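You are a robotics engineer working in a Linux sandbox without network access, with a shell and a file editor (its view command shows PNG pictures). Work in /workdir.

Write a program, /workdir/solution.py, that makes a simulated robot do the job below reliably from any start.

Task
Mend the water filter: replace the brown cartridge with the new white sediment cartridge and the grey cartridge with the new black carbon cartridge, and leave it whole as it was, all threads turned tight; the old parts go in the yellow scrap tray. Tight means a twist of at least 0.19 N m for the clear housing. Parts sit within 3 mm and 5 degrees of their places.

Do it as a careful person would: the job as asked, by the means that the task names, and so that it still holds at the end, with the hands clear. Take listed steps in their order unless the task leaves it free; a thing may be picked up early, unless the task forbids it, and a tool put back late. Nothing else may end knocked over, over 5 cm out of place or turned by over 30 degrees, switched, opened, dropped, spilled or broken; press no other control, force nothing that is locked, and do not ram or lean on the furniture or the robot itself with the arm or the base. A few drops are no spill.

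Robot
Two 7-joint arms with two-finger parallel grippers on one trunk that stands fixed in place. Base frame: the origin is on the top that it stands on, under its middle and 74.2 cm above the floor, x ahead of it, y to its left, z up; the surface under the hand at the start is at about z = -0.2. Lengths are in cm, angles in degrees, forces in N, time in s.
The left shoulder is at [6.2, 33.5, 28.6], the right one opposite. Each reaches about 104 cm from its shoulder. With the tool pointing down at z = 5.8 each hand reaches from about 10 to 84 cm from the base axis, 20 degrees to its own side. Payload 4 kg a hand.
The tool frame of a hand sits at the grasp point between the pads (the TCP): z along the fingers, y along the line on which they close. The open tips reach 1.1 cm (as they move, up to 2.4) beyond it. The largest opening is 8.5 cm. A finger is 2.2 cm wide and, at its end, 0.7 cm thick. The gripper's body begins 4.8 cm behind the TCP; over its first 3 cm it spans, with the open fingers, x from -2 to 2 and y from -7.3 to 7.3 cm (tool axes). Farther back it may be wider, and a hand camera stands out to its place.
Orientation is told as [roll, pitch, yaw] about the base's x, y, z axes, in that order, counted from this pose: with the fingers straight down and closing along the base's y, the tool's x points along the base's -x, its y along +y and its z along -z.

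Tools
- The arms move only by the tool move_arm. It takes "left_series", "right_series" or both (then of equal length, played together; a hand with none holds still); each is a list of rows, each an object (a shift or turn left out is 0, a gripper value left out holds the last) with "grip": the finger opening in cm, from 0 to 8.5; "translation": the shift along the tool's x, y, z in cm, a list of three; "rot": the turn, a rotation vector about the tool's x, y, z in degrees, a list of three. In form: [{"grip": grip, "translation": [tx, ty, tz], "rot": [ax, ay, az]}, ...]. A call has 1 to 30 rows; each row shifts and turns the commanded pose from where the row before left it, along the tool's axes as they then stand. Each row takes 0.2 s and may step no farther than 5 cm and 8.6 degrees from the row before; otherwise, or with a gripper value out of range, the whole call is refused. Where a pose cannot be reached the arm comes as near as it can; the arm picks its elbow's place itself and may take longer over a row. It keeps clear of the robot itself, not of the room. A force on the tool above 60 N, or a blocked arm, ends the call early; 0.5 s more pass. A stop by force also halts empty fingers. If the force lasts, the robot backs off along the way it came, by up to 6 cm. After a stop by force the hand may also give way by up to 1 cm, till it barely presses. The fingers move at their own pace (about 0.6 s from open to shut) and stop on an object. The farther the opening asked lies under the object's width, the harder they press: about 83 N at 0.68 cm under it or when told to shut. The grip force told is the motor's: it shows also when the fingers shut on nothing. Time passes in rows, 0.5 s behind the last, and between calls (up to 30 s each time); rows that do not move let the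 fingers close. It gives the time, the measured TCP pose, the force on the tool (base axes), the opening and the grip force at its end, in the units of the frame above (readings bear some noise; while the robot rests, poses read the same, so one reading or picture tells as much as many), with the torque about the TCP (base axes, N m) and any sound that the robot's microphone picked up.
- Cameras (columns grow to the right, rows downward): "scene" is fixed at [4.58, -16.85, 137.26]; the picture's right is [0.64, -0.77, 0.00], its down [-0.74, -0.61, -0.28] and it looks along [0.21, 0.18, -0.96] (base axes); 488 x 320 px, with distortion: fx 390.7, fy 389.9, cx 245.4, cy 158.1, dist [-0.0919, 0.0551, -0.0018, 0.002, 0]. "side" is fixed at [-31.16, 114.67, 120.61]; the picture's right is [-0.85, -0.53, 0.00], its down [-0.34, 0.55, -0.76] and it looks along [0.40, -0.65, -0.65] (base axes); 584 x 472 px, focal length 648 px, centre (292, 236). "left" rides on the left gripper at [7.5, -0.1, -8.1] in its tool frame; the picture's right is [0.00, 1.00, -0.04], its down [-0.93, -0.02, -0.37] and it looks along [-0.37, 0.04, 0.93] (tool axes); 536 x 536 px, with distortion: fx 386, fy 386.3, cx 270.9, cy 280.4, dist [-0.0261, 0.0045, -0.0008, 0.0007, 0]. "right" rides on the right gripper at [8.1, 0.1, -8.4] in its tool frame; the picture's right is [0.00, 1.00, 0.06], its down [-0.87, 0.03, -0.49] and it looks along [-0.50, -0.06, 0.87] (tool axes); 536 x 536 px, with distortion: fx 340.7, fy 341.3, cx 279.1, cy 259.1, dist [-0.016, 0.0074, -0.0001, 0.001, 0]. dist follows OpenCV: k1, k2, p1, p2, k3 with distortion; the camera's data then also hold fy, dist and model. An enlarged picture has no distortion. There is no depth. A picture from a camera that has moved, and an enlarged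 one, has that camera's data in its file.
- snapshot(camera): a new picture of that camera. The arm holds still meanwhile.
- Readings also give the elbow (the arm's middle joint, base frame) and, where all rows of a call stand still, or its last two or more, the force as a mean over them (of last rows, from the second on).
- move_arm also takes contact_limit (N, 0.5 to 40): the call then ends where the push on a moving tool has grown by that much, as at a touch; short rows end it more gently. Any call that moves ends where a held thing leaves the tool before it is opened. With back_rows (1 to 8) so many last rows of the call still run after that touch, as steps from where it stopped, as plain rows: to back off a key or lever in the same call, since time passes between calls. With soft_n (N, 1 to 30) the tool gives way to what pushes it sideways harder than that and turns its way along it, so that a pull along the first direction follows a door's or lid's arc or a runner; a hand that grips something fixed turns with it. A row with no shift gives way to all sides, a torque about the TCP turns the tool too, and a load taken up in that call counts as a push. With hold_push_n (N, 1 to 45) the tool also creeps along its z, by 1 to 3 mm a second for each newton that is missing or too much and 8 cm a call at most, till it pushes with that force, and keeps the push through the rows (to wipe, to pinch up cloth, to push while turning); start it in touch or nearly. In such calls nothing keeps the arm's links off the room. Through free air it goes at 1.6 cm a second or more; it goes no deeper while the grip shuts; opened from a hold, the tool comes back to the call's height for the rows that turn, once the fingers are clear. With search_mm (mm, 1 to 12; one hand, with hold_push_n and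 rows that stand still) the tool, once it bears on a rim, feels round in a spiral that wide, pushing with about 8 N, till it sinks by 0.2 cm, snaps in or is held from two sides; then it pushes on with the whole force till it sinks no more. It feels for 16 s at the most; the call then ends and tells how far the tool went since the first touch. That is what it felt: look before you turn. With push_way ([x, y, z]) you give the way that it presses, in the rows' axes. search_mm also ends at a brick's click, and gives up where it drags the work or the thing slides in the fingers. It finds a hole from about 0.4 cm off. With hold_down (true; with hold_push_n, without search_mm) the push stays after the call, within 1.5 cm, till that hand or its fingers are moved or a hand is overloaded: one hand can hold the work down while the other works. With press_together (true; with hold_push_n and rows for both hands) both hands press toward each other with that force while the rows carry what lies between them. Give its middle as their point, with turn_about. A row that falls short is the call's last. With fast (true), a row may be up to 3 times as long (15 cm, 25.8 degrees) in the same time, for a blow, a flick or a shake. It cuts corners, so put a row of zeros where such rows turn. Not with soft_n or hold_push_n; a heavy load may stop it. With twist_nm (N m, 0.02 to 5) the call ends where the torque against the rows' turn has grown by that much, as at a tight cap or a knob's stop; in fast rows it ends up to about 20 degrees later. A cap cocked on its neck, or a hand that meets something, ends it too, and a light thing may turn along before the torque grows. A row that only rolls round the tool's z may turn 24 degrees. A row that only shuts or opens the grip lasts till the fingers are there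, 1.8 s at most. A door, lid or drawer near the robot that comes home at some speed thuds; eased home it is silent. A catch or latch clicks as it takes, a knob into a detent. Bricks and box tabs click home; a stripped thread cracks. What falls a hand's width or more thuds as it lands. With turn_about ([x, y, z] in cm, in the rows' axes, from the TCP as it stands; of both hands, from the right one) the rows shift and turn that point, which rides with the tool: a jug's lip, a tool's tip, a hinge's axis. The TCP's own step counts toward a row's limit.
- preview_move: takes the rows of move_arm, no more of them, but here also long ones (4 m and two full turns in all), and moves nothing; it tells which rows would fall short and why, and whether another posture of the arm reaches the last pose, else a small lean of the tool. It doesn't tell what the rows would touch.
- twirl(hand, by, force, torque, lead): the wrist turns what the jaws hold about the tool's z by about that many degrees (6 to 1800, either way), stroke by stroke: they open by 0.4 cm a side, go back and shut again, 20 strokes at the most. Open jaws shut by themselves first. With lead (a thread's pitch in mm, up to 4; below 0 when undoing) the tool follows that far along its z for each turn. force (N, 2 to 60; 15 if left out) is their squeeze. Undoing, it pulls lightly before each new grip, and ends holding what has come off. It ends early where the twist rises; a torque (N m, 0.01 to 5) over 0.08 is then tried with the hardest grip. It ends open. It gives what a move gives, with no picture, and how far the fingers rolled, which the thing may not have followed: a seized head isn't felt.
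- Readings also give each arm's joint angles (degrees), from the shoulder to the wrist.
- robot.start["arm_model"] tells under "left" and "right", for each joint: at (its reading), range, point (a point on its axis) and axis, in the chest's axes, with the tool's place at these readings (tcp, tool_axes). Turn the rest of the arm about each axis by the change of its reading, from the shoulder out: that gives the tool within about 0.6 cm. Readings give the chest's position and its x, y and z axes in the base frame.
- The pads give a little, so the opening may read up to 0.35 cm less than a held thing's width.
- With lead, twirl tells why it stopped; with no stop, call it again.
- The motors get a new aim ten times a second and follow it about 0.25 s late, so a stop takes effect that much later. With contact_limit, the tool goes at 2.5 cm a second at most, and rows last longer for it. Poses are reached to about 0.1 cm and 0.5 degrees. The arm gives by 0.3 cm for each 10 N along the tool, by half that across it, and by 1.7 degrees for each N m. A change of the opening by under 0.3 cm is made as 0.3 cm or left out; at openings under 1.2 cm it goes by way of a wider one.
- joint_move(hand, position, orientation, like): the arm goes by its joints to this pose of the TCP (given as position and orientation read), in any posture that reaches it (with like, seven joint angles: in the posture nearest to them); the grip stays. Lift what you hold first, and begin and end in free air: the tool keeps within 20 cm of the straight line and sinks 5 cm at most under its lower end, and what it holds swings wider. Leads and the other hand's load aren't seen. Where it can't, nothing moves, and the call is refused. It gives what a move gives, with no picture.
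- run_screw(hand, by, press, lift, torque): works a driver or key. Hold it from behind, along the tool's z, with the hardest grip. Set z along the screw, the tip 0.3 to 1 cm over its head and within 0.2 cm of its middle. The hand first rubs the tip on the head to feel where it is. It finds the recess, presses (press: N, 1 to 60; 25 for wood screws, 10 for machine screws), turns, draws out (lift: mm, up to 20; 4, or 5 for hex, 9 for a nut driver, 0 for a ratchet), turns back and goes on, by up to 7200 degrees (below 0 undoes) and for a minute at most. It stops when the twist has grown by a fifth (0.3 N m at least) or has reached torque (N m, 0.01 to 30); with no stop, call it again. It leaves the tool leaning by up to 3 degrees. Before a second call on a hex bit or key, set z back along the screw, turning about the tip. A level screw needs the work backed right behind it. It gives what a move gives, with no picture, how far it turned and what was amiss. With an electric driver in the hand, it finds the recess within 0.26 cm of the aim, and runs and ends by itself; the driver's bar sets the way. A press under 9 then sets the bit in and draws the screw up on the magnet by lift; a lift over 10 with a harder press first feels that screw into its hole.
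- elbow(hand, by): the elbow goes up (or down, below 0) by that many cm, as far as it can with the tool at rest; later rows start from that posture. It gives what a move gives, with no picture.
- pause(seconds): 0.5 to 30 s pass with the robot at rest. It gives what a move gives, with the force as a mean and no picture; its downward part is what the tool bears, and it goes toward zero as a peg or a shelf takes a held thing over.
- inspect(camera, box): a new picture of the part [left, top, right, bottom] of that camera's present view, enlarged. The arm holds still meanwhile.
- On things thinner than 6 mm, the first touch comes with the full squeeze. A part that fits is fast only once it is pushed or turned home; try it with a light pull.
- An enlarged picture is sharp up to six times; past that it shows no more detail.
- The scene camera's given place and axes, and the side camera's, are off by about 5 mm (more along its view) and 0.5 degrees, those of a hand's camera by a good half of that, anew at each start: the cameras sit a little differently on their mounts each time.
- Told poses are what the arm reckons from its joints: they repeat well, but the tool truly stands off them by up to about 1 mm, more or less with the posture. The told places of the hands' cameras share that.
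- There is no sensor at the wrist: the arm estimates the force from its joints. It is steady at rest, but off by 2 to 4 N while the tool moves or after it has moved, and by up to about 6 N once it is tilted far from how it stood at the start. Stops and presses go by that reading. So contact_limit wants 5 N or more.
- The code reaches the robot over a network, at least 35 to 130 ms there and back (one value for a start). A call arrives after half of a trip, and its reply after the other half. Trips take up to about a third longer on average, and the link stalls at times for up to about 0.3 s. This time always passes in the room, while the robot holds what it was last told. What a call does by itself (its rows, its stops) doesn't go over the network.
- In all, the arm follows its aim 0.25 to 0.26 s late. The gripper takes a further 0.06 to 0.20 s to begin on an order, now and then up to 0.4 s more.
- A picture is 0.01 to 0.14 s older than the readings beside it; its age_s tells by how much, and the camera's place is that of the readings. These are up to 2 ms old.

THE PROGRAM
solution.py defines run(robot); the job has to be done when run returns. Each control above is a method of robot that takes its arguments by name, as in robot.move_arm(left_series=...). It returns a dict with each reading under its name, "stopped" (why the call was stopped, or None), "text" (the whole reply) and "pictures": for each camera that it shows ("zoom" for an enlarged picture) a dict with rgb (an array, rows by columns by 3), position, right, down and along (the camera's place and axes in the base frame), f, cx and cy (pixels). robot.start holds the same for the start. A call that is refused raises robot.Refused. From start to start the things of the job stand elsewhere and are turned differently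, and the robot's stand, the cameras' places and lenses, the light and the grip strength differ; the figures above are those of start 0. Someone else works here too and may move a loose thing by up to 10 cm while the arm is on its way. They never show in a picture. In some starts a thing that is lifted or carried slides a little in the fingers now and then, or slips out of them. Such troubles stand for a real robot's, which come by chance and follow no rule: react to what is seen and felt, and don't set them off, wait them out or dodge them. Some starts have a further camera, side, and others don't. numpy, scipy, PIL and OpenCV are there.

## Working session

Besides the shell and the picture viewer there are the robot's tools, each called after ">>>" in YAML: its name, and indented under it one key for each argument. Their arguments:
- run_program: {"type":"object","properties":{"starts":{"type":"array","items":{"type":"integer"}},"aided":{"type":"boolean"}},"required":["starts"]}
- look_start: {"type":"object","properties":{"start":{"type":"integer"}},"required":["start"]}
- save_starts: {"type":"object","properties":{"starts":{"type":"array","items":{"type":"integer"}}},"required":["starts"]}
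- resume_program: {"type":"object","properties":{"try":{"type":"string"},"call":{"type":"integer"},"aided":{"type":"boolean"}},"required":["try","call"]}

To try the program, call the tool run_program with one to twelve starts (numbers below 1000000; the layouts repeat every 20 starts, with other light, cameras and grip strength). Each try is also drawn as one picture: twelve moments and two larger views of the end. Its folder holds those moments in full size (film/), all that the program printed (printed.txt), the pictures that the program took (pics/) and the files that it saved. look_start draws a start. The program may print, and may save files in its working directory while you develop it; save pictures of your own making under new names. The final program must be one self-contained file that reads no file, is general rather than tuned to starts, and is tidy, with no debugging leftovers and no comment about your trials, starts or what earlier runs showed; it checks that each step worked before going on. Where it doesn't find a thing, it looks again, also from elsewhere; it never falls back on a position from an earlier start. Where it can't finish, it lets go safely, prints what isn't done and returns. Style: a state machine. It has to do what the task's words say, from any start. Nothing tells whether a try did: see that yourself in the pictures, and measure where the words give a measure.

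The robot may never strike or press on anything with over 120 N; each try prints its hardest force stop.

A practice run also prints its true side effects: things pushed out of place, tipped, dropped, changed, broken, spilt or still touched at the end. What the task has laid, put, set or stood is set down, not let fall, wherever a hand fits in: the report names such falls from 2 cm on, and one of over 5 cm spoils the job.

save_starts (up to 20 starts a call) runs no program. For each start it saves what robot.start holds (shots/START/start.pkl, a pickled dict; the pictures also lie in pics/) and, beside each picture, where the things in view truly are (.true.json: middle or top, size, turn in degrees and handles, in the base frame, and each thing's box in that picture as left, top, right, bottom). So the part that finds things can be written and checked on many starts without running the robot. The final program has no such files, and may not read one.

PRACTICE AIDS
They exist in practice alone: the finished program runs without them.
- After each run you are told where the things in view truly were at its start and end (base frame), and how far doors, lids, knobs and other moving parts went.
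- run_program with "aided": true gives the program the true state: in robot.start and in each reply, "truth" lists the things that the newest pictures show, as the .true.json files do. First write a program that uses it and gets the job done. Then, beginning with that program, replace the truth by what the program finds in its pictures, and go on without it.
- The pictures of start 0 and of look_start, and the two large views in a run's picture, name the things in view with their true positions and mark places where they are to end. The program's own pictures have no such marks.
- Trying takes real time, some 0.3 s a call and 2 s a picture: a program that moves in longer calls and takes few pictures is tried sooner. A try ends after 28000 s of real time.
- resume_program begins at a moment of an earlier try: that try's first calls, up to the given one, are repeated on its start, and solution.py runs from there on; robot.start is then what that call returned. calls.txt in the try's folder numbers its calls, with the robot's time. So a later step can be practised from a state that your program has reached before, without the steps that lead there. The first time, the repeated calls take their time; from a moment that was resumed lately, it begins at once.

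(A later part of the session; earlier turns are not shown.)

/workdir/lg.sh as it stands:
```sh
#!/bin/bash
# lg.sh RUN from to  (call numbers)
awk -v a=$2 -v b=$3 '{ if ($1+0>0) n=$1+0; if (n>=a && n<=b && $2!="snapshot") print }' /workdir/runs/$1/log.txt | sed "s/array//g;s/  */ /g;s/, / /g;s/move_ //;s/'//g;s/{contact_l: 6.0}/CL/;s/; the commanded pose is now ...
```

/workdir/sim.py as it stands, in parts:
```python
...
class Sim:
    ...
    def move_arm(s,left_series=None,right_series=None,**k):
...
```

View /workdir/view/a.png

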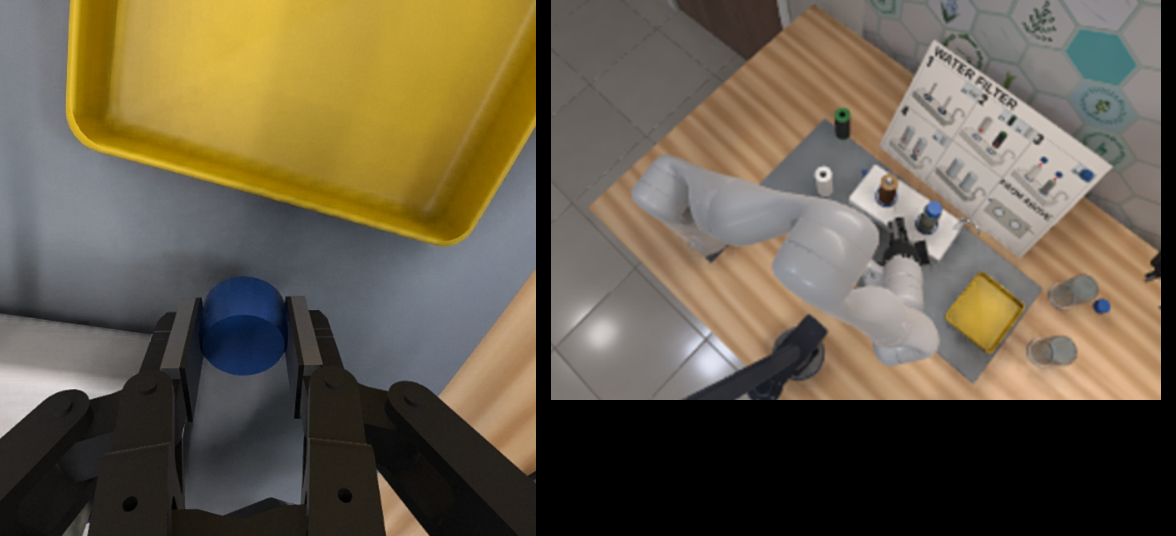

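```bash
cd /workdir && for r in runs/017_start20[01] runs/018_start2{05,13,15} runs/019_start{222,224,225,229,27,7}; do echo "$r"; awk '/== FIT \(.blue/{c=1} /== FIT \(.clear/{c=0} c' $r/log.txt | grep -E "hold_push|== FIT" | sed -E "s/== FIT.*/|/; s/.*'hold_push': ([0-9]*)[^[]*\[[^,]*,[^,]*, ([^]]*)\].* w ([0-9.]*) g ([0-9]*) .* j7 [-0-9]* *(..heard: snap)?.*/\1:z\2 w\3 g\4\5/; s/..heard: snap/*/" | tr '\n' ';'; echo; done; ./lg.sh 019_start225 206 212; ./lg.sh 019_start225 245 249
```

```text
runs/017_start200
|;22:z16.2 w2.9 g65;33:z16.09 w2.9 g65*;|;22:z16.28 w2.9 g77;33:z16.27 w2.9 g77;44:z16.16 w2.9 g77*;
runs/017_start201
|;22:z16.92 w3.12 g82;33:z16.85 w3.12 g82*;|;22:z17.06 w3.16 g92;33:z16.94 w3.16 g92*;
runs/018_start205
|;22:z17.09 w3.24 g37;33:z17.03 w3.24 g38*;|;22:z17.13 w3.24 g41;33:z17.03 w3.24 g40*;
runs/018_start213
|;22:z16.03 w2.93 g66;|;22:z16.08 w2.93 g74;33:z15.99 w2.93 g74;
runs/018_start215
|;22:z17.84 w3.28 g46;33:z17.75 w3.28 g46*;|;22:z17.81 w3.28 g43*;
runs/019_start222
|;14:z17.41 w3.15 g38;20:z17.4 w3.15 g38;27:z17.4 w3.15 g38;35:z17.39 w3.15 g38;44:z17.3 w3.15 g38*;|;14:z17.44 w3.18 g43;20:z17.43 w3.18 g43;27:z17.42 w3.18 g43;35:z17.34 w3.18 g43*;
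runs/019_start224
|;14:z16.48 w3.12 g49;20:z16.47 w3.12 g49;27:z16.46 w3.12 g49;35:z16.46 w3.12 g49;44:z16.37 w3.12 g49*;|;14:z16.57 w3.09 g45;20:z16.57 w3.09 g45;27:z16.56 w3.09 g45;35:z16.55 w3.09 g45;44:z16.45 w3.03 g45*;
runs/019_start225
|;14:z17.33 w3.2 g68;20:z17.33 w3.2 g67;27:z17.32 w3.2 g67;35:z17.24 w3.17 g67;44:z16.52 w3.2 g64*;|;14:z17.41 w3.2 g66;20:z17.41 w3.2 g66;27:z17.39 w3.2 g66;35:z17.13 w3.2 g64;44:z16.49 w3.2 g63*;
runs/019_start229
|;8:z16.97 w3.08 g48;14:z16.96 w3.08 g49;20:z16.95 w3.08 g48;27:z16.95 w3.08 g48;35:z16.94 w3.08 g48;44:z16.62 w3.08 g49*;|;14:z16.96 w3.12 g49;20:z16.95 w3.12 g49;27:z16.94 w3.12 g49;35:z16.84 w3.12 g49*;
runs/019_start27
|;14:z16.02 w2.99 g62;20:z16.01 w2.99 g62;27:z16.01 w2.99 g62;35:z16.0 w2.99 g62;44:z15.93 w2.99 g62*;|;|;14:z15.99 w2.99 g58;20:z15.98 w2.99 g58;27:z15.97 w2.99 g58;35:z15.97 w2.96 g58;44:z15.87 w2.96 g58*;
runs/019_start7
|;14:z15.97 w2.95 g42;20:z15.96 w2.95 g42;27:z15.78 w2.95 g42*;|;14:z16.13 w2.99 g44;20:z16.12 w2.99 g44;27:z16.11 w2.99 g44;35:z16.0 w2.99 g44*;
206 t492 l 6 CL [33.18 -7.55 20.8] [-0.1 -0.1 120.0] F [-1.7 0.6 1.0] Tz -0.06 w 5.2 g 0 j3 0 j7 4 
 SEE filter 0.91 moved [ 0.04 -0.06] ERR [0.06 0.07 0.14 0.07]
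208 t493 l 1 [33.23 -7.61 20.04] [-0.1 0.0 120.0] F [-1.2 0.4 1.7] Tz 0.04 w 5.2 g 0 j3 0 j7 4 
209 t495 l 6 CL [33.28 -7.62 17.15] [0.3 0.0 120.0] F [-1.4 0.6 0.0] Tz -0.06 w 5.2 g 0 j3 0 j7 4 
210 t496 l 1 [33.27 -7.62 17.16] [0.3 0.1 119.9] F [-1.9 1.1 0.8] Tz -0.06 w 3.2 g 64 j3 0 j7 4 
211 t500 l 20 {contact_l: 40} [33.28 -7.61 20.0] [0.3 0.2 120.0] F [-2.2 0.4 0.8] Tz 0.08 w 2.21 g 0 j3 0 j7 4 stopped in row 19 (left hand): the held thing left the tool 
212 t501 pause r 0 [29.25 -0.47 6.62] [-49.8 -13.9 30.5] F [-1.2 2.1 29.4] Tz 0.27 w 0.0 g 62 j3 0 j7 97 
SETBACK the blue end cap slipped out of the fingers
== RECOVER (blue end cap 1) fitter left real 983 cpu 40
245 t572 l 1 [33.2 -7.53 20.04] [-0.1 -0.1 60.1] F [-2.1 1.2 0.7] Tz 0.11 w 5.2 g 0 j3 -2 j7 62 
246 t574 l 6 CL [33.27 -7.57 17.15] [0.2 0.1 60.1] F [-2.0 0.2 0.6] Tz 0.07 w 5.2 g 0 j3 -3 j7 63 
247 t575 l 1 [33.27 -7.58 17.13] [0.3 0.1 60.1] F [-1.9 -0.7 0.8] Tz 0.01 w 3.2 g 63 j3 -3 j7 63 
248 t579 l 20 {contact_l: 40} [33.29 -7.58 20.18] [-0.2 0.4 60.0] F [-1.5 -0.4 -0.3] Tz 0.04 w 3.2 g 63 j3 -3 j7 63 [heard: pop]
249 t580 l 2 [33.28 -7.54 23.76] [-0.1 0.3 60.0] F [-1.6 0.7 -0.1] Tz -0.04 w 3.2 g 63 j3 -4 j7 63 
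```

```bash
cd /workdir && cat > exp_head.py <<'E'
import numpy as np
def run(robot):
    R={'r':robot.start}
    def mv(rows,tag='',h='left',**k):
        r=R['r']=robot.move_arm(**{h+'_series':rows},**k)
        print(tag,r['left_position'],r['left_orientation'][:2],r['left_contact_force'],r['left_wrist_torque'],r['left_width'],round(r['left_grip_force']),'|',r['right_position'],r['right_contact_force'][2],(r['stopped'] or '')[:70],[l for l in r['text'].splitlines() if l.startswith('heard')] or '')
        return r
    def z(d,n=3,tag='',**k): return mv([{'translation':[0,0,d/n]}]*n,tag,**k)
    def grip(w): return mv([{'grip':w}],'grip')
    def to(zz): 
        d=R['r']['left_position'][2]-zz; return z(d,int(abs(d)/.4)+1,'to')
    def slip(sgn,n=12):
        z0=R['r']['left_position'][2]
        for i in range(n):
            r=z(.3*sgn,tag='  step')
            if abs(r['left_position'][2]-z0)>.35 or abs(r['left_contact_force'][2])>52: break
E
cat exp_head.py > solution.py; cat >> solution.py <<'E'
    slip(1); grip(5.4); to(13.6); grip(2.7); slip(1); grip(5.4); to(13.6); grip(0); slip(1); grip(5.4); to(15.3); grip(2.7); slip(1); grip(5.4); to(13.6); grip(2.7); slip(-1)
E
```

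```text
(no output)
```

>>> resume_program:
  try: "019_start225"
  call: 210
  aided: true

```text
start 225: the program ran to its end; ended at 571 s after 61 calls; force stops 1, the hardest at 67 N; side effects: wf base is still touched; wf worn carbon is still touched; wf cap1 is still touched; picture: runs/020_start225/film.png
truly, at the start (base frame, cm): white sediment cartridge middle [30.1, 18.8, 5.3], turned -41.0 degrees; black carbon cartridge middle [29.9, 31.0, 5.3], turned 83.0 degrees; blue end cap middle [33.5, 3.5, 15.2], turned -92.0 degrees; clear housing middle [33.5, 3.5, 11.1], turned 80.0 degrees; blue end cap middle [33.1, -7.7, 15.2], turned -92.0 degrees; clear housing middle [33.1, -7.7, 10.9], turned -92.0 degrees; brown cartridge middle [33.5, 3.5, 9.3], turned -92.0 degrees; grey cartridge middle [33.1, -7.7, 9.3], turned -92.0 degrees; scrap top [25.4, -28.9, 0.8], turned 93.0 degrees; water filter leaflet middle [52.8, -2.7, 12.7], turned -92.0 degrees; water filter base middle [33.3, -3.2, 8.0], turned -92.0 degrees; grey board middle [27.8, -2.0, 0.0], turned -92.0 degrees; yellow scrap tray middle [25.4, -28.9, 1.6], turned 93.0 degrees
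truly, at the end (base frame, cm): white sediment cartridge middle [30.1, 18.7, 5.3], turned -41.0 degrees; black carbon cartridge middle [29.9, 30.9, 5.3], turned 83.0 degrees; blue end cap middle [38.4, 24.8, 1.5], turned -164.0 degrees; clear housing middle [46.3, 32.8, 5.9], turned 129.0 degrees; blue end cap middle [33.0, -7.2, 15.7], turned -93.0 degrees; clear housing middle [36.4, 41.9, 5.9], turned 71.0 degrees; brown cartridge middle [33.5, 3.8, 9.5], turned -92.0 degrees; grey cartridge middle [33.0, -7.4, 9.9], turned -96.0 degrees; scrap top [25.4, -29.0, 0.8], turned 93.0 degrees; water filter base middle [33.2, -3.0, 8.4], turned -92.0 degrees; grey board middle [27.9, -2.1, 0.0], turned -92.0 degrees; water filter leaflet middle [52.8, -2.7, 12.7], turned -92.0 degrees; yellow scrap tray middle [25.4, -29.0, 1.6], turned 93.0 degrees
5, 2.0] [-5.3, 0.7, 7.6] [0.05, -0.08, -0.07] 3.69 71 | [29.31, -0.55, 6.63] 1.2  
  step [33.25, -7.8, 12.41] [0.5, 2.0] [-6.5, 2.2, 13.4] [0.24, -0.12, -0.07] 3.69 71 | [29.31, -0.55, 6.63] 0.9  
  step [33.28, -7.8, 12.41] [0.2, 2.2] [-9.6, 7.5, 19.4] [-0.44, -0.4, -0.03] 3.69 71 | [29.31, -0.56, 6.63] 0.5  
  step [33.28, -7.8, 12.4] [0.2, 2.3] [-6.1, 4.9, 21.9] [0.44, 0.01, -0.19] 3.69 71 | [29.31, -0.56, 6.63] 1.1  
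  step [33.27, -7.84, 12.36] [0.1, 2.3] [-9.7, 7.6, 29.5] [0.33, -0.67, -0.12] 3.69 71 | [29.31, -0.56, 6.63] 0.5  
  step [33.28, -7.84, 12.36] [0.1, 2.4] [-8.3, 11.4, 35.9] [-0.47, 0.37, 0.02] 3.69 71 | [29.31, -0.56, 6.63] 0.4  
  step [33.28, -7.84, 12.35] [0.1, 2.4] [-12.1, 11.5, 41.5] [0.41, -0.33, 0.01] 3.69 71 | [29.31, -0.56, 6.62] 0.6  
  step [33.29, -7.85, 12.35] [0.1, 2.4] [-12.0, 14.1, 45.2] [-0.31, -0.24, 0.04] 3.69 71 | [29.31, -0.56, 6.62] 0.6  
  step [33.29, -7.85, 12.35] [0.1, 2.4] [-13.2, 15.7, 50.8] [-0.24, -0.31, 0.08] 3.69 72 | [29.31, -0.56, 6.63] 0.5  
  step [33.29, -7.86, 12.35] [0.1, 2.5] [-12.1, 17.3, 55.9] [-0.18, 0.14, 0.08] 3.69 72 | [29.31, -0.56, 6.63] 0.4  
grip [33.29, -7.84, 12.38] [0.0, 2.5] [-2.3, 0.6, -0.5] [-0.19, -0.29, 0.05] 5.41 0 | [29.31, -0.55, 6.63] 1.3  
to [33.31, -7.91, 11.43] [0.4, 2.3] [-3.7, 4.7, 14.8] [-0.18, -0.06, 0.04] 5.41 0 | [29.31, -0.56, 6.63] 1.0  
grip [33.29, -7.9, 11.44] [0.5, 2.1] [-3.2, 3.7, 14.2] [-0.21, -0.13, 0.04] 4.24 76 | [29.31, -0.56, 6.63] 1.3  
  step [33.3, -7.9, 11.44] [0.5, 2.2] [-1.4, 2.3, 10.4] [0.0, 0.1, 0.04] 4.24 76 | [29.31, -0.56, 6.63] 0.9  
  step [33.3, -7.9, 11.44] [0.5, 2.2] [-0.5, 0.2, 4.5] [-0.03, 0.09, 0.04] 4.24 76 | [29.31, -0.56, 6.63] 1.3  
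  step [33.3, -7.9, 11.44] [0.5, 2.1] [0.8, -2.6, -1.3] [-0.06, 0.04, 0.03] 4.24 76 | [29.31, -0.56, 6.63] 1.3  
  step [33.29, -7.89, 11.44] [0.5, 2.0] [2.1, -4.7, -6.9] [-0.04, 0.01, 0.05] 4.24 76 | [29.31, -0.56, 6.63] 1.5  
  step [33.22, -7.84, 11.48] [0.6, 1.9] [0.8, -4.8, -10.9] [-0.25, -0.03, -0.03] 4.24 76 | [29.28, -0.53, 6.65] 2.2  
  step [33.21, -7.77, 11.58] [0.7, 2.0] [1.2, -3.2, -12.9] [-0.51, -0.1, -0.04] 4.24 76 | [29.3, -0.51, 6.72] 4.5  
  step [33.2, -7.69, 11.67] [0.8, 2.0] [1.1, -2.3, -15.6] [-0.6, -0.07, -0.05] 4.24 75 | [29.29, -0.46, 6.8] 5.7  
  step [33.17, -7.59, 11.79] [0.9, 2.2] [1.3, -1.1, -18.4] [-0.85, -0.13, -0.03] 4.24 76 | [29.27, -0.45, 6.86] 7.8  
  step [33.14, -7.46, 11.98] [0.9, 2.3] [0.4, -2.3, -21.3] [-0.79, -0.27, -0.04] 4.24 76 | [29.28, -0.41, 6.96] 9.4
```

```bash
cd /workdir && head -45 runs/020_start225/printed.txt | sed -E 's/, / /g' | cut -c1-190
```

```text
  step [33.27 -7.6 17.16] [0.3 0.1] [-2.6 2.3 6.1] [-0.19 -0.18 -0.06] 3.2 65 | [29.29 -0.51 6.61] 30.5  
  step [33.27 -7.61 17.16] [0.3 0.1] [-3.5 3.7 11.5] [-0.13 -0.14 -0.07] 3.2 64 | [29.29 -0.51 6.61] 30.4  
  step [33.27 -7.61 17.16] [0.3 0.1] [-4.4 5.2 16.9] [-0.08 -0.11 -0.08] 3.2 64 | [29.29 -0.52 6.61] 30.4  
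  step [33.27 -7.61 17.16] [0.3 0.2] [-5.4 6.9 22.3] [-0.08 -0.06 -0.08] 3.2 64 | [29.29 -0.52 6.61] 30.4  
  step [33.27 -7.61 17.16] [0.3 0.3] [-6.4 8.3 27.5] [-0.03 -0.06 -0.07] 3.2 65 | [29.29 -0.52 6.61] 30.3  
  step [33.27 -7.61 17.15] [0.2 0.4] [-7.6 10.3 32.9] [-0.02 -0.09 -0.09] 3.2 64 | [29.3 -0.52 6.61] 30.2  
  step [33.28 -7.67 17.03] [0.2 0.6] [-8.5 10.6 36.1] [0.06 -0.19 -0.07] 3.2 64 | [29.3 -0.53 6.61] 30.3  
  step [33.33 -7.72 16.79] [0.1 0.8] [-6.3 9.1 35.8] [0.04 -0.13 -0.03] 3.2 64 | [29.3 -0.53 6.61] 30.3  
grip [33.33 -7.72 16.8] [0.1 0.8] [-1.7 0.2 1.1] [-0.13 -0.26 0.01] 5.43 0 | [29.3 -0.53 6.61] 30.6  
to [33.23 -7.65 11.48] [0.3 0.1] [-1.8 1.8 0.4] [-0.3 -0.22 -0.1] 5.43 0 | [29.3 -0.53 6.61] 30.6  
grip [33.23 -7.65 11.49] [0.4 0.2] [-1.1 2.9 0.3] [-0.46 -0.12 -0.1] 4.29 76 | [29.3 -0.53 6.61] 30.6  
  step [33.24 -7.65 11.49] [0.4 0.2] [-2.2 4.3 5.6] [-0.42 -0.19 -0.04] 4.29 76 | [29.3 -0.53 6.61] 30.6  
  step [33.24 -7.65 11.49] [0.4 0.3] [-3.4 6.0 11.4] [-0.34 -0.23 -0.05] 4.29 76 | [29.3 -0.53 6.61] 30.5  
  step [33.25 -7.66 11.49] [0.4 0.4] [-4.4 7.6 16.9] [-0.37 -0.21 -0.02] 4.29 76 | [29.3 -0.54 6.61] 30.4  
  step [33.25 -7.67 11.49] [0.4 0.5] [-5.4 9.6 22.5] [-0.46 -0.1 -0.09] 4.29 77 | [29.3 -0.54 6.61] 30.5  
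  step [33.26 -7.69 11.49] [0.4 0.7] [-6.6 11.7 28.7] [-0.51 -0.06 -0.06] 4.29 76 | [29.3 -0.54 6.61] 30.3  
  step [33.27 -7.7 11.49] [0.4 0.9] [-8.2 11.8 33.1] [-0.62 -0.35 -0.05] 4.29 76 | [29.3 -0.54 6.61] 30.4  
  step [33.29 -7.72 11.48] [0.4 1.2] [-9.5 13.8 40.8] [-0.55 -0.18 -0.04] 4.29 76 | [29.31 -0.55 6.61] 30.1  
  step [33.3 -7.74 11.47] [0.5 1.4] [-8.9 14.1 45.5] [-0.2 -0.09 -0.02] 4.29 76 | [29.31 -0.55 6.61] 29.9  
  step [33.31 -7.76 11.47] [0.5 1.6] [-9.3 16.5 47.9] [-0.89 -0.35 0.02] 4.29 76 | [29.31 -0.55 6.61] 30.5  
  step [33.31 -7.79 11.49] [0.5 1.8] [-10.4 16.4 51.4] [-0.78 -0.3 -0.03] 4.29 77 | [29.31 -0.56 6.61] 30.1  
  step [33.2 -7.77 11.47] [0.5 2.0] [-1.8 2.5 1.2] [-0.17 -0.02 -0.03] 4.29 76 | [29.26 -0.55 6.62] 1.7 stopped in row 3 (left hand): the force on the tool passed its limit a 
  step [33.21 -7.77 11.47] [0.5 2.1] [-3.1 0.5 5.9] [0.64 0.32 0.04] 4.29 76 | [29.31 -0.56 6.63] 0.7  
grip [33.21 -7.78 11.47] [0.5 2.1] [-0.7 -0.3 0.5] [0.01 -0.1 0.04] 5.41 0 | [29.31 -0.56 6.62] 1.1  
to [33.3 -7.73 13.29] [0.5 2.1] [-0.6 1.4 -0.2] [-0.36 -0.05 -0.05] 5.41 0 | [29.31 -0.56 6.62] 1.1  
grip [33.3 -7.74 13.29] [0.5 2.1] [-0.9 0.9 -0.1] [-0.28 -0.08 -0.04] 3.69 77 | [29.31 -0.56 6.63] 1.1  
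  step [33.29 -7.74 13.29] [0.5 2.1] [-2.0 2.0 4.9] [-0.18 -0.11 -0.04] 3.69 77 | [29.31 -0.56 6.62] 1.1  
  step [33.28 -7.76 13.29] [0.4 2.1] [-2.6 2.2 10.1] [-0.08 -0.05 0.02] 3.69 78 | [29.31 -0.56 6.62] 1.0  
  step [33.27 -7.77 13.28] [0.3 2.1] [-4.4 7.3 19.8] [0.02 0.0 -0.03] 3.69 77 | [29.31 -0.56 6.62] 0.9  
  step [33.28 -7.76 13.27] [0.3 2.2] [-5.9 8.0 22.6] [-0.03 -0.65 0.0] 3.69 77 | [29.31 -0.56 6.63] 1.0  
  step [33.28 -7.77 13.26] [0.3 2.2] [-7.7 7.3 28.0] [0.16 -0.54 -0.06] 3.69 78 | [29.31 -0.56 6.63] 0.4  
  step [33.28 -7.77 13.24] [0.2 2.3] [-8.6 9.6 34.6] [0.5 -0.09 0.12] 3.69 78 | [29.31 -0.56 6.62] 0.3  
  step [33.28 -7.77 13.24] [0.2 2.4] [-9.6 11.7 38.2] [-0.06 -0.21 -0.15] 3.69 77 | [29.31 -0.56 6.62] 0.6  
  step [33.31 -7.79 13.2] [0.3 2.5] [-10.5 12.7 44.6] [0.48 -0.18 0.0] 3.69 78 | [29.31 -0.56 6.62] 0.3  
  step [33.32 -7.79 13.2] [0.3 2.5] [-11.8 15.0 49.8] [0.27 -0.15 0.03] 3.69 78 | [29.31 -0.56 6.63] 0.3  
  step [33.29 -7.83 13.14] [0.3 2.7] [-11.5 16.4 52.3] [0.23 0.05 0.0] 3.69 77 | [29.31 -0.56 6.63] 0.3  
grip [33.3 -7.82 13.12] [0.3 2.6] [-0.8 1.0 0.7] [-0.25 -0.03 0.01] 5.41 0 | [29.31 -0.56 6.63] 1.1  
to [33.3 -7.76 12.45] [0.5 2.0] [-0.9 0.0 1.5] [-0.03 -0.03 -0.1] 5.41 0 | [29.31 -0.55 6.63] 1.1  
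grip [33.25 -7.79 12.41] [0.5 2.0] [-3.1 -1.4 1.5] [0.0 -0.13 -0.07] 3.69 72 | [29.31 -0.55 6.63] 1.1  
  step [33.25 -7.79 12.41] [0.5 2.0] [-5.3 0.7 7.6] [0.05 -0.08 -0.07] 3.69 71 | [29.31 -0.55 6.63] 1.2  
  step [33.25 -7.8 12.41] [0.5 2.0] [-6.5 2.2 13.4] [0.24 -0.12 -0.07] 3.69 71 | [29.31 -0.55 6.63] 0.9  
  step [33.28 -7.8 12.41] [0.2 2.2] [-9.6 7.5 19.4] [-0.44 -0.4 -0.03] 3.69 71 | [29.31 -0.56 6.63] 0.5  
  step [33.28 -7.8 12.4] [0.2 2.3] [-6.1 4.9 21.9] [0.44 0.01 -0.19] 3.69 71 | [29.31 -0.56 6.63] 1.1  
  step [33.27 -7.84 12.36] [0.1 2.3] [-9.7 7.6 29.5] [0.33 -0.67 -0.12] 3.69 71 | [29.31 -0.56 6.63] 0.5  
  step [33.28 -7.84 12.36] [0.1 2.4] [-8.3 11.4 35.9] [-0.47 0.37 0.02] 3.69 71 | [29.31 -0.56 6.63] 0.4  
```

```bash
cd /workdir && cat exp_head.py > solution.py; cat >> solution.py <<'E'
    grip(5.4); to(13.5); grip(2.7)
    for i in range(14):
        r=z(-.3,2,tag='  step')
        if 'pop' in r['text'] or r['left_contact_force'][2]<-50: break
E
```

```text
(no output)
```

>>> resume_program:
  try: "019_start225"
  call: 210
  aided: true

```text
start 225: the program ran to its end; ended at 512 s after 15 calls; force stops 0; side effects: wf base is still touched; wf worn carbon is still touched; wf cap1 is still touched; picture: runs/021_start225/film.png
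truly, at the start (base frame, cm): white sediment cartridge middle [30.1, 18.8, 5.3], turned -41.0 degrees; black carbon cartridge middle [29.9, 31.0, 5.3], turned 83.0 degrees; blue end cap middle [33.5, 3.5, 15.2], turned -92.0 degrees; clear housing middle [33.5, 3.5, 11.1], turned 80.0 degrees; blue end cap middle [33.1, -7.7, 15.2], turned -92.0 degrees; clear housing middle [33.1, -7.7, 10.9], turned -92.0 degrees; brown cartridge middle [33.5, 3.5, 9.3], turned -92.0 degrees; grey cartridge middle [33.1, -7.7, 9.3], turned -92.0 degrees; scrap top [25.4, -28.9, 0.8], turned 93.0 degrees; water filter leaflet middle [52.8, -2.7, 12.7], turned -92.0 degrees; water filter base middle [33.3, -3.2, 8.0], turned -92.0 degrees; grey board middle [27.8, -2.0, 0.0], turned -92.0 degrees; yellow scrap tray middle [25.4, -28.9, 1.6], turned 93.0 degrees
truly, at the end (base frame, cm): white sediment cartridge middle [30.0, 18.8, 5.3], turned -41.0 degrees; black carbon cartridge middle [29.9, 30.9, 5.3], turned 83.0 degrees; blue end cap middle [38.3, 24.8, 1.5], turned -164.0 degrees; clear housing middle [46.3, 32.8, 5.9], turned 129.0 degrees; blue end cap middle [33.3, -8.3, 18.9], turned -92.0 degrees; clear housing middle [36.4, 41.9, 5.9], turned 71.0 degrees; brown cartridge middle [33.5, 3.5, 9.3], turned -85.0 degrees; grey cartridge middle [33.2, -7.6, 13.1], turned -96.0 degrees; water filter base middle [33.3, -3.1, 8.0], turned -92.0 degrees; grey board middle [27.8, -2.0, 0.0], turned -92.0 degrees; water filter leaflet middle [52.8, -2.7, 12.7], turned -92.0 degrees; yellow scrap tray middle [25.3, -29.0, 1.6], turned 93.0 degrees
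grip [33.27, -7.6, 17.17] [0.3, 0.1] [-1.6, 0.9, 0.6] [-0.25, -0.22, -0.03] 5.43 0 | [29.29, -0.51, 6.61] 30.5  
to [33.23, -7.64, 13.4] [0.3, 0.0] [-2.3, 0.1, 0.6] [-0.19, -0.34, 0.0] 5.43 0 | [29.29, -0.51, 6.61] 30.5  
grip [33.23, -7.64, 13.43] [0.3, 0.0] [-1.9, -0.3, 0.4] [-0.17, -0.3, 0.01] 3.69 67 | [29.29, -0.51, 6.61] 30.6  
  step [33.21, -7.59, 13.48] [0.3, -0.1] [-1.7, 1.7, -6.6] [-0.28, -0.31, -0.02] 3.69 67 | [29.29, -0.52, 6.61] 30.7  
  step [33.2, -7.59, 13.48] [0.3, -0.1] [-0.4, -1.2, -15.6] [-0.26, -0.32, 0.01] 3.69 66 | [29.29, -0.52, 6.61] 30.8  
  step [33.19, -7.59, 13.48] [0.3, -0.1] [0.2, -2.3, -19.3] [-0.29, -0.36, 0.02] 3.69 66 | [29.29, -0.51, 6.61] 30.8  
  step [33.18, -7.59, 13.49] [0.2, -0.1] [-0.4, -3.8, -24.7] [-0.34, -0.47, 0.04] 3.69 66 | [29.28, -0.51, 6.61] 30.9  
  step [33.11, -7.59, 13.52] [0.0, 0.0] [0.1, -3.2, -29.3] [-0.41, -0.57, 0.01] 3.69 66 | [29.26, -0.51, 6.62] 31.1  
  step [33.01, -7.51, 13.6] [0.0, -0.1] [0.2, -3.0, -33.3] [-0.55, -0.5, 0.08] 3.69 66 | [29.26, -0.48, 6.68] 32.0  
  step [33.0, -7.44, 13.77] [0.0, -0.1] [-1.0, -2.4, -35.2] [-0.51, -0.64, 0.11] 3.69 66 | [29.23, -0.47, 6.79] 31.7  
  step [33.06, -7.37, 13.87] [0.0, -0.5] [-3.0, 0.8, -34.9] [-0.47, -0.73, 0.13] 3.69 66 | [29.26, -0.44, 6.87] 30.0  
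  step [33.08, -7.32, 13.99] [0.0, -0.6] [-2.0, -0.4, -35.7] [-0.51, -0.68, 0.1] 3.69 66 | [29.28, -0.42, 6.92] 31.6  
  step [33.02, -7.26, 14.09] [0.0, -0.9] [-0.4, 0.0, -35.8] [-0.46, -0.51, 0.09] 3.69 66 | [29.26, -0.4, 6.98] 31.4  
  step [32.98, -7.25, 14.17] [-0.1, -1.1] [-0.2, -0.1, -35.9] [-0.51, -0.6, 0.07] 3.69 66 | [29.24, -0.38, 7.02] 32.2  
  step [33.23, -7.6, 17.26] [0.3, -0.1] [-4.9, 5.8, -1.5] [-0.23, -0.18, 0.13] 3.69 65 | [29.11, -0.38, 6.62] 28.2  ['heard: pop']
```

```bash
cd /workdir && head -8 runs/021_start225/printed.txt | sed -E 's/, / /g' | cut -c1-190
```

```text
grip [33.27 -7.6 17.17] [0.3 0.1] [-1.6 0.9 0.6] [-0.25 -0.22 -0.03] 5.43 0 | [29.29 -0.51 6.61] 30.5  
to [33.23 -7.64 13.4] [0.3 0.0] [-2.3 0.1 0.6] [-0.19 -0.34 0.0] 5.43 0 | [29.29 -0.51 6.61] 30.5  
grip [33.23 -7.64 13.43] [0.3 0.0] [-1.9 -0.3 0.4] [-0.17 -0.3 0.01] 3.69 67 | [29.29 -0.51 6.61] 30.6  
  step [33.21 -7.59 13.48] [0.3 -0.1] [-1.7 1.7 -6.6] [-0.28 -0.31 -0.02] 3.69 67 | [29.29 -0.52 6.61] 30.7  
  step [33.2 -7.59 13.48] [0.3 -0.1] [-0.4 -1.2 -15.6] [-0.26 -0.32 0.01] 3.69 66 | [29.29 -0.52 6.61] 30.8  
  step [33.19 -7.59 13.48] [0.3 -0.1] [0.2 -2.3 -19.3] [-0.29 -0.36 0.02] 3.69 66 | [29.29 -0.51 6.61] 30.8  
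  step [33.18 -7.59 13.49] [0.2 -0.1] [-0.4 -3.8 -24.7] [-0.34 -0.47 0.04] 3.69 66 | [29.28 -0.51 6.61] 30.9  
  step [33.11 -7.59 13.52] [0.0 0.0] [0.1 -3.2 -29.3] [-0.41 -0.57 0.01] 3.69 66 | [29.26 -0.51 6.62] 31.1  
```

```bash
cd /workdir && cat exp_head.py > solution.py; cat >> solution.py <<'E'
    z(-1.2,8,'pull')
    for ax,amp in ((0,3),(1,4),(2,8)):
        for s in (1,1,-2,-1,-1,2):
            rot=[0,0,0]; rot[ax]=s*amp/4
            r=mv([{'rot':rot}]*4,f'rot{ax} {s}',turn_about=[0,0,2.0])
            if 'pop' in r['text'] or r['left_grip_force']<5: return
E
```

```text
(no output)
```

>>> resume_program:
  try: "019_start225"
  call: 210

```text
start 225: the program ran to its end; ended at 522 s after 19 calls; force stops 0; side effects: wf base is still touched; wf cap1 is still touched; picture: runs/022_start225/film.png
truly, at the start (base frame, cm): white sediment cartridge middle [30.1, 18.8, 5.3], turned -41.0 degrees; black carbon cartridge middle [29.9, 31.0, 5.3], turned 83.0 degrees; blue end cap middle [33.5, 3.5, 15.2], turned -92.0 degrees; clear housing middle [33.5, 3.5, 11.1], turned 80.0 degrees; blue end cap middle [33.1, -7.7, 15.2], turned -92.0 degrees; clear housing middle [33.1, -7.7, 10.9], turned -92.0 degrees; brown cartridge middle [33.5, 3.5, 9.3], turned -92.0 degrees; grey cartridge middle [33.1, -7.7, 9.3], turned -92.0 degrees; scrap top [25.4, -28.9, 0.8], turned 93.0 degrees; water filter leaflet middle [52.8, -2.7, 12.7], turned -92.0 degrees; water filter base middle [33.3, -3.2, 8.0], turned -92.0 degrees; grey board middle [27.8, -2.0, 0.0], turned -92.0 degrees; yellow scrap tray middle [25.4, -28.9, 1.6], turned 93.0 degrees
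truly, at the end (base frame, cm): white sediment cartridge middle [30.0, 18.8, 5.3], turned -41.0 degrees; black carbon cartridge middle [29.9, 30.9, 5.3], turned 83.0 degrees; blue end cap middle [38.3, 24.8, 1.5], turned -164.0 degrees; clear housing middle [46.3, 32.8, 5.9], turned 129.0 degrees; blue end cap middle [33.2, -7.6, 15.2], turned -92.0 degrees; clear housing middle [36.4, 41.9, 5.9], turned 71.0 degrees; brown cartridge middle [33.6, 3.6, 9.3], turned -92.0 degrees; grey cartridge middle [33.3, -7.6, 9.3], turned -92.0 degrees; water filter base middle [33.3, -3.2, 8.0], turned -92.0 degrees; grey board middle [27.8, -2.0, 0.0], turned -92.0 degrees; water filter leaflet middle [52.8, -2.7, 12.7], turned -92.0 degrees; yellow scrap tray middle [25.3, -29.0, 1.6], turned 93.0 degrees
pull [33.19, -7.63, 17.19] [0.1, 0.0] [1.4, -4.6, -22.1] [-0.43, -0.47, -0.07] 3.2 64 | [29.27, -0.51, 6.62] 31.0  
rot0 1 [32.91, -7.63, 17.31] [-1.7, 0.0] [-0.7, -3.7, -19.6] [-0.51, 0.04, -0.08] 3.2 64 | [29.22, -0.53, 6.61] 31.4  
rot0 1 [32.87, -7.7, 17.35] [-4.1, -0.3] [-4.1, -0.2, -22.2] [-0.65, 0.44, -0.11] 3.2 65 | [29.22, -0.53, 6.61] 31.2  
rot0 -2 [33.26, -7.6, 17.34] [-0.1, -0.1] [-2.0, -2.2, -22.5] [-0.3, -0.35, -0.06] 3.2 64 | [29.3, -0.51, 6.6] 30.3  
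rot0 -1 [33.33, -7.55, 17.4] [2.3, 0.0] [-2.9, -2.3, -22.0] [-0.07, -0.58, 0.01] 3.2 64 | [29.3, -0.51, 6.6] 30.5  
rot0 -1 [33.42, -7.51, 17.47] [4.9, 0.0] [-3.5, -2.8, -21.3] [0.02, -0.66, 0.08] 3.25 64 | [29.3, -0.51, 6.6] 30.5  
rot0 2 [33.3, -7.57, 17.6] [0.6, 0.0] [-2.9, -1.6, -18.7] [-0.4, -0.01, 0.03] 3.2 64 | [29.3, -0.51, 6.6] 30.6  
rot1 1 [33.22, -7.48, 17.59] [0.4, 3.7] [-3.5, -2.1, -19.6] [-0.13, -0.4, 0.05] 3.2 63 | [29.3, -0.51, 6.6] 30.5  
rot1 1 [33.14, -7.36, 17.6] [0.4, 7.9] [-3.0, -2.1, -18.6] [-0.09, -0.42, -0.05] 3.2 64 | [29.3, -0.51, 6.6] 30.4  
rot1 -2 [33.27, -7.59, 17.66] [0.3, 0.2] [-1.9, -0.9, -19.1] [-0.15, -0.42, -0.02] 3.2 64 | [29.3, -0.51, 6.6] 30.5  
rot1 -1 [33.33, -7.67, 17.7] [0.1, -3.7] [-1.2, 2.3, -17.3] [-0.36, -0.33, 0.03] 3.2 64 | [29.3, -0.51, 6.6] 30.5  
rot1 -1 [33.37, -7.81, 17.68] [0.2, -7.8] [-0.5, 2.8, -18.7] [-0.39, -0.33, 0.12] 3.2 65 | [29.3, -0.51, 6.6] 30.5  
rot1 2 [33.26, -7.6, 17.73] [0.3, -0.3] [-0.6, 0.0, -15.7] [-0.08, -0.35, 0.03] 3.2 64 | [29.3, -0.51, 6.6] 30.3  
rot2 1 [33.26, -7.6, 17.73] [0.2, -0.1] [-1.1, 0.5, -16.3] [-0.34, -0.29, 0.07] 3.2 64 | [29.3, -0.51, 6.6] 30.4  
rot2 1 [33.25, -7.6, 17.73] [0.1, 0.0] [-0.8, -1.0, -16.3] [-0.04, -0.25, 0.04] 3.2 64 | [29.3, -0.51, 6.6] 30.4  
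rot2 -2 [33.25, -7.59, 17.77] [0.1, -0.3] [-1.3, 2.3, -15.0] [-0.14, -0.28, -0.01] 3.2 65 | [29.3, -0.51, 6.6] 30.6  
rot2 -1 [33.25, -7.57, 17.78] [0.2, -0.1] [-0.3, -0.1, -15.6] [-0.16, -0.29, -0.15] 3.2 65 | [29.3, -0.51, 6.6] 30.5  
rot2 -1 [33.24, -7.57, 17.78] [0.1, -0.1] [-1.1, -0.2, -16.0] [-0.23, -0.38, -0.08] 3.2 64 | [29.3, -0.51, 6.6] 30.5  
rot2 2 [33.25, -7.57, 17.79] [0.1, 0.1] [-0.7, -0.9, -15.1] [0.07, -0.3, 0.22] 3.2 65 | [29.3, -0.51, 6.6] 30.4
```

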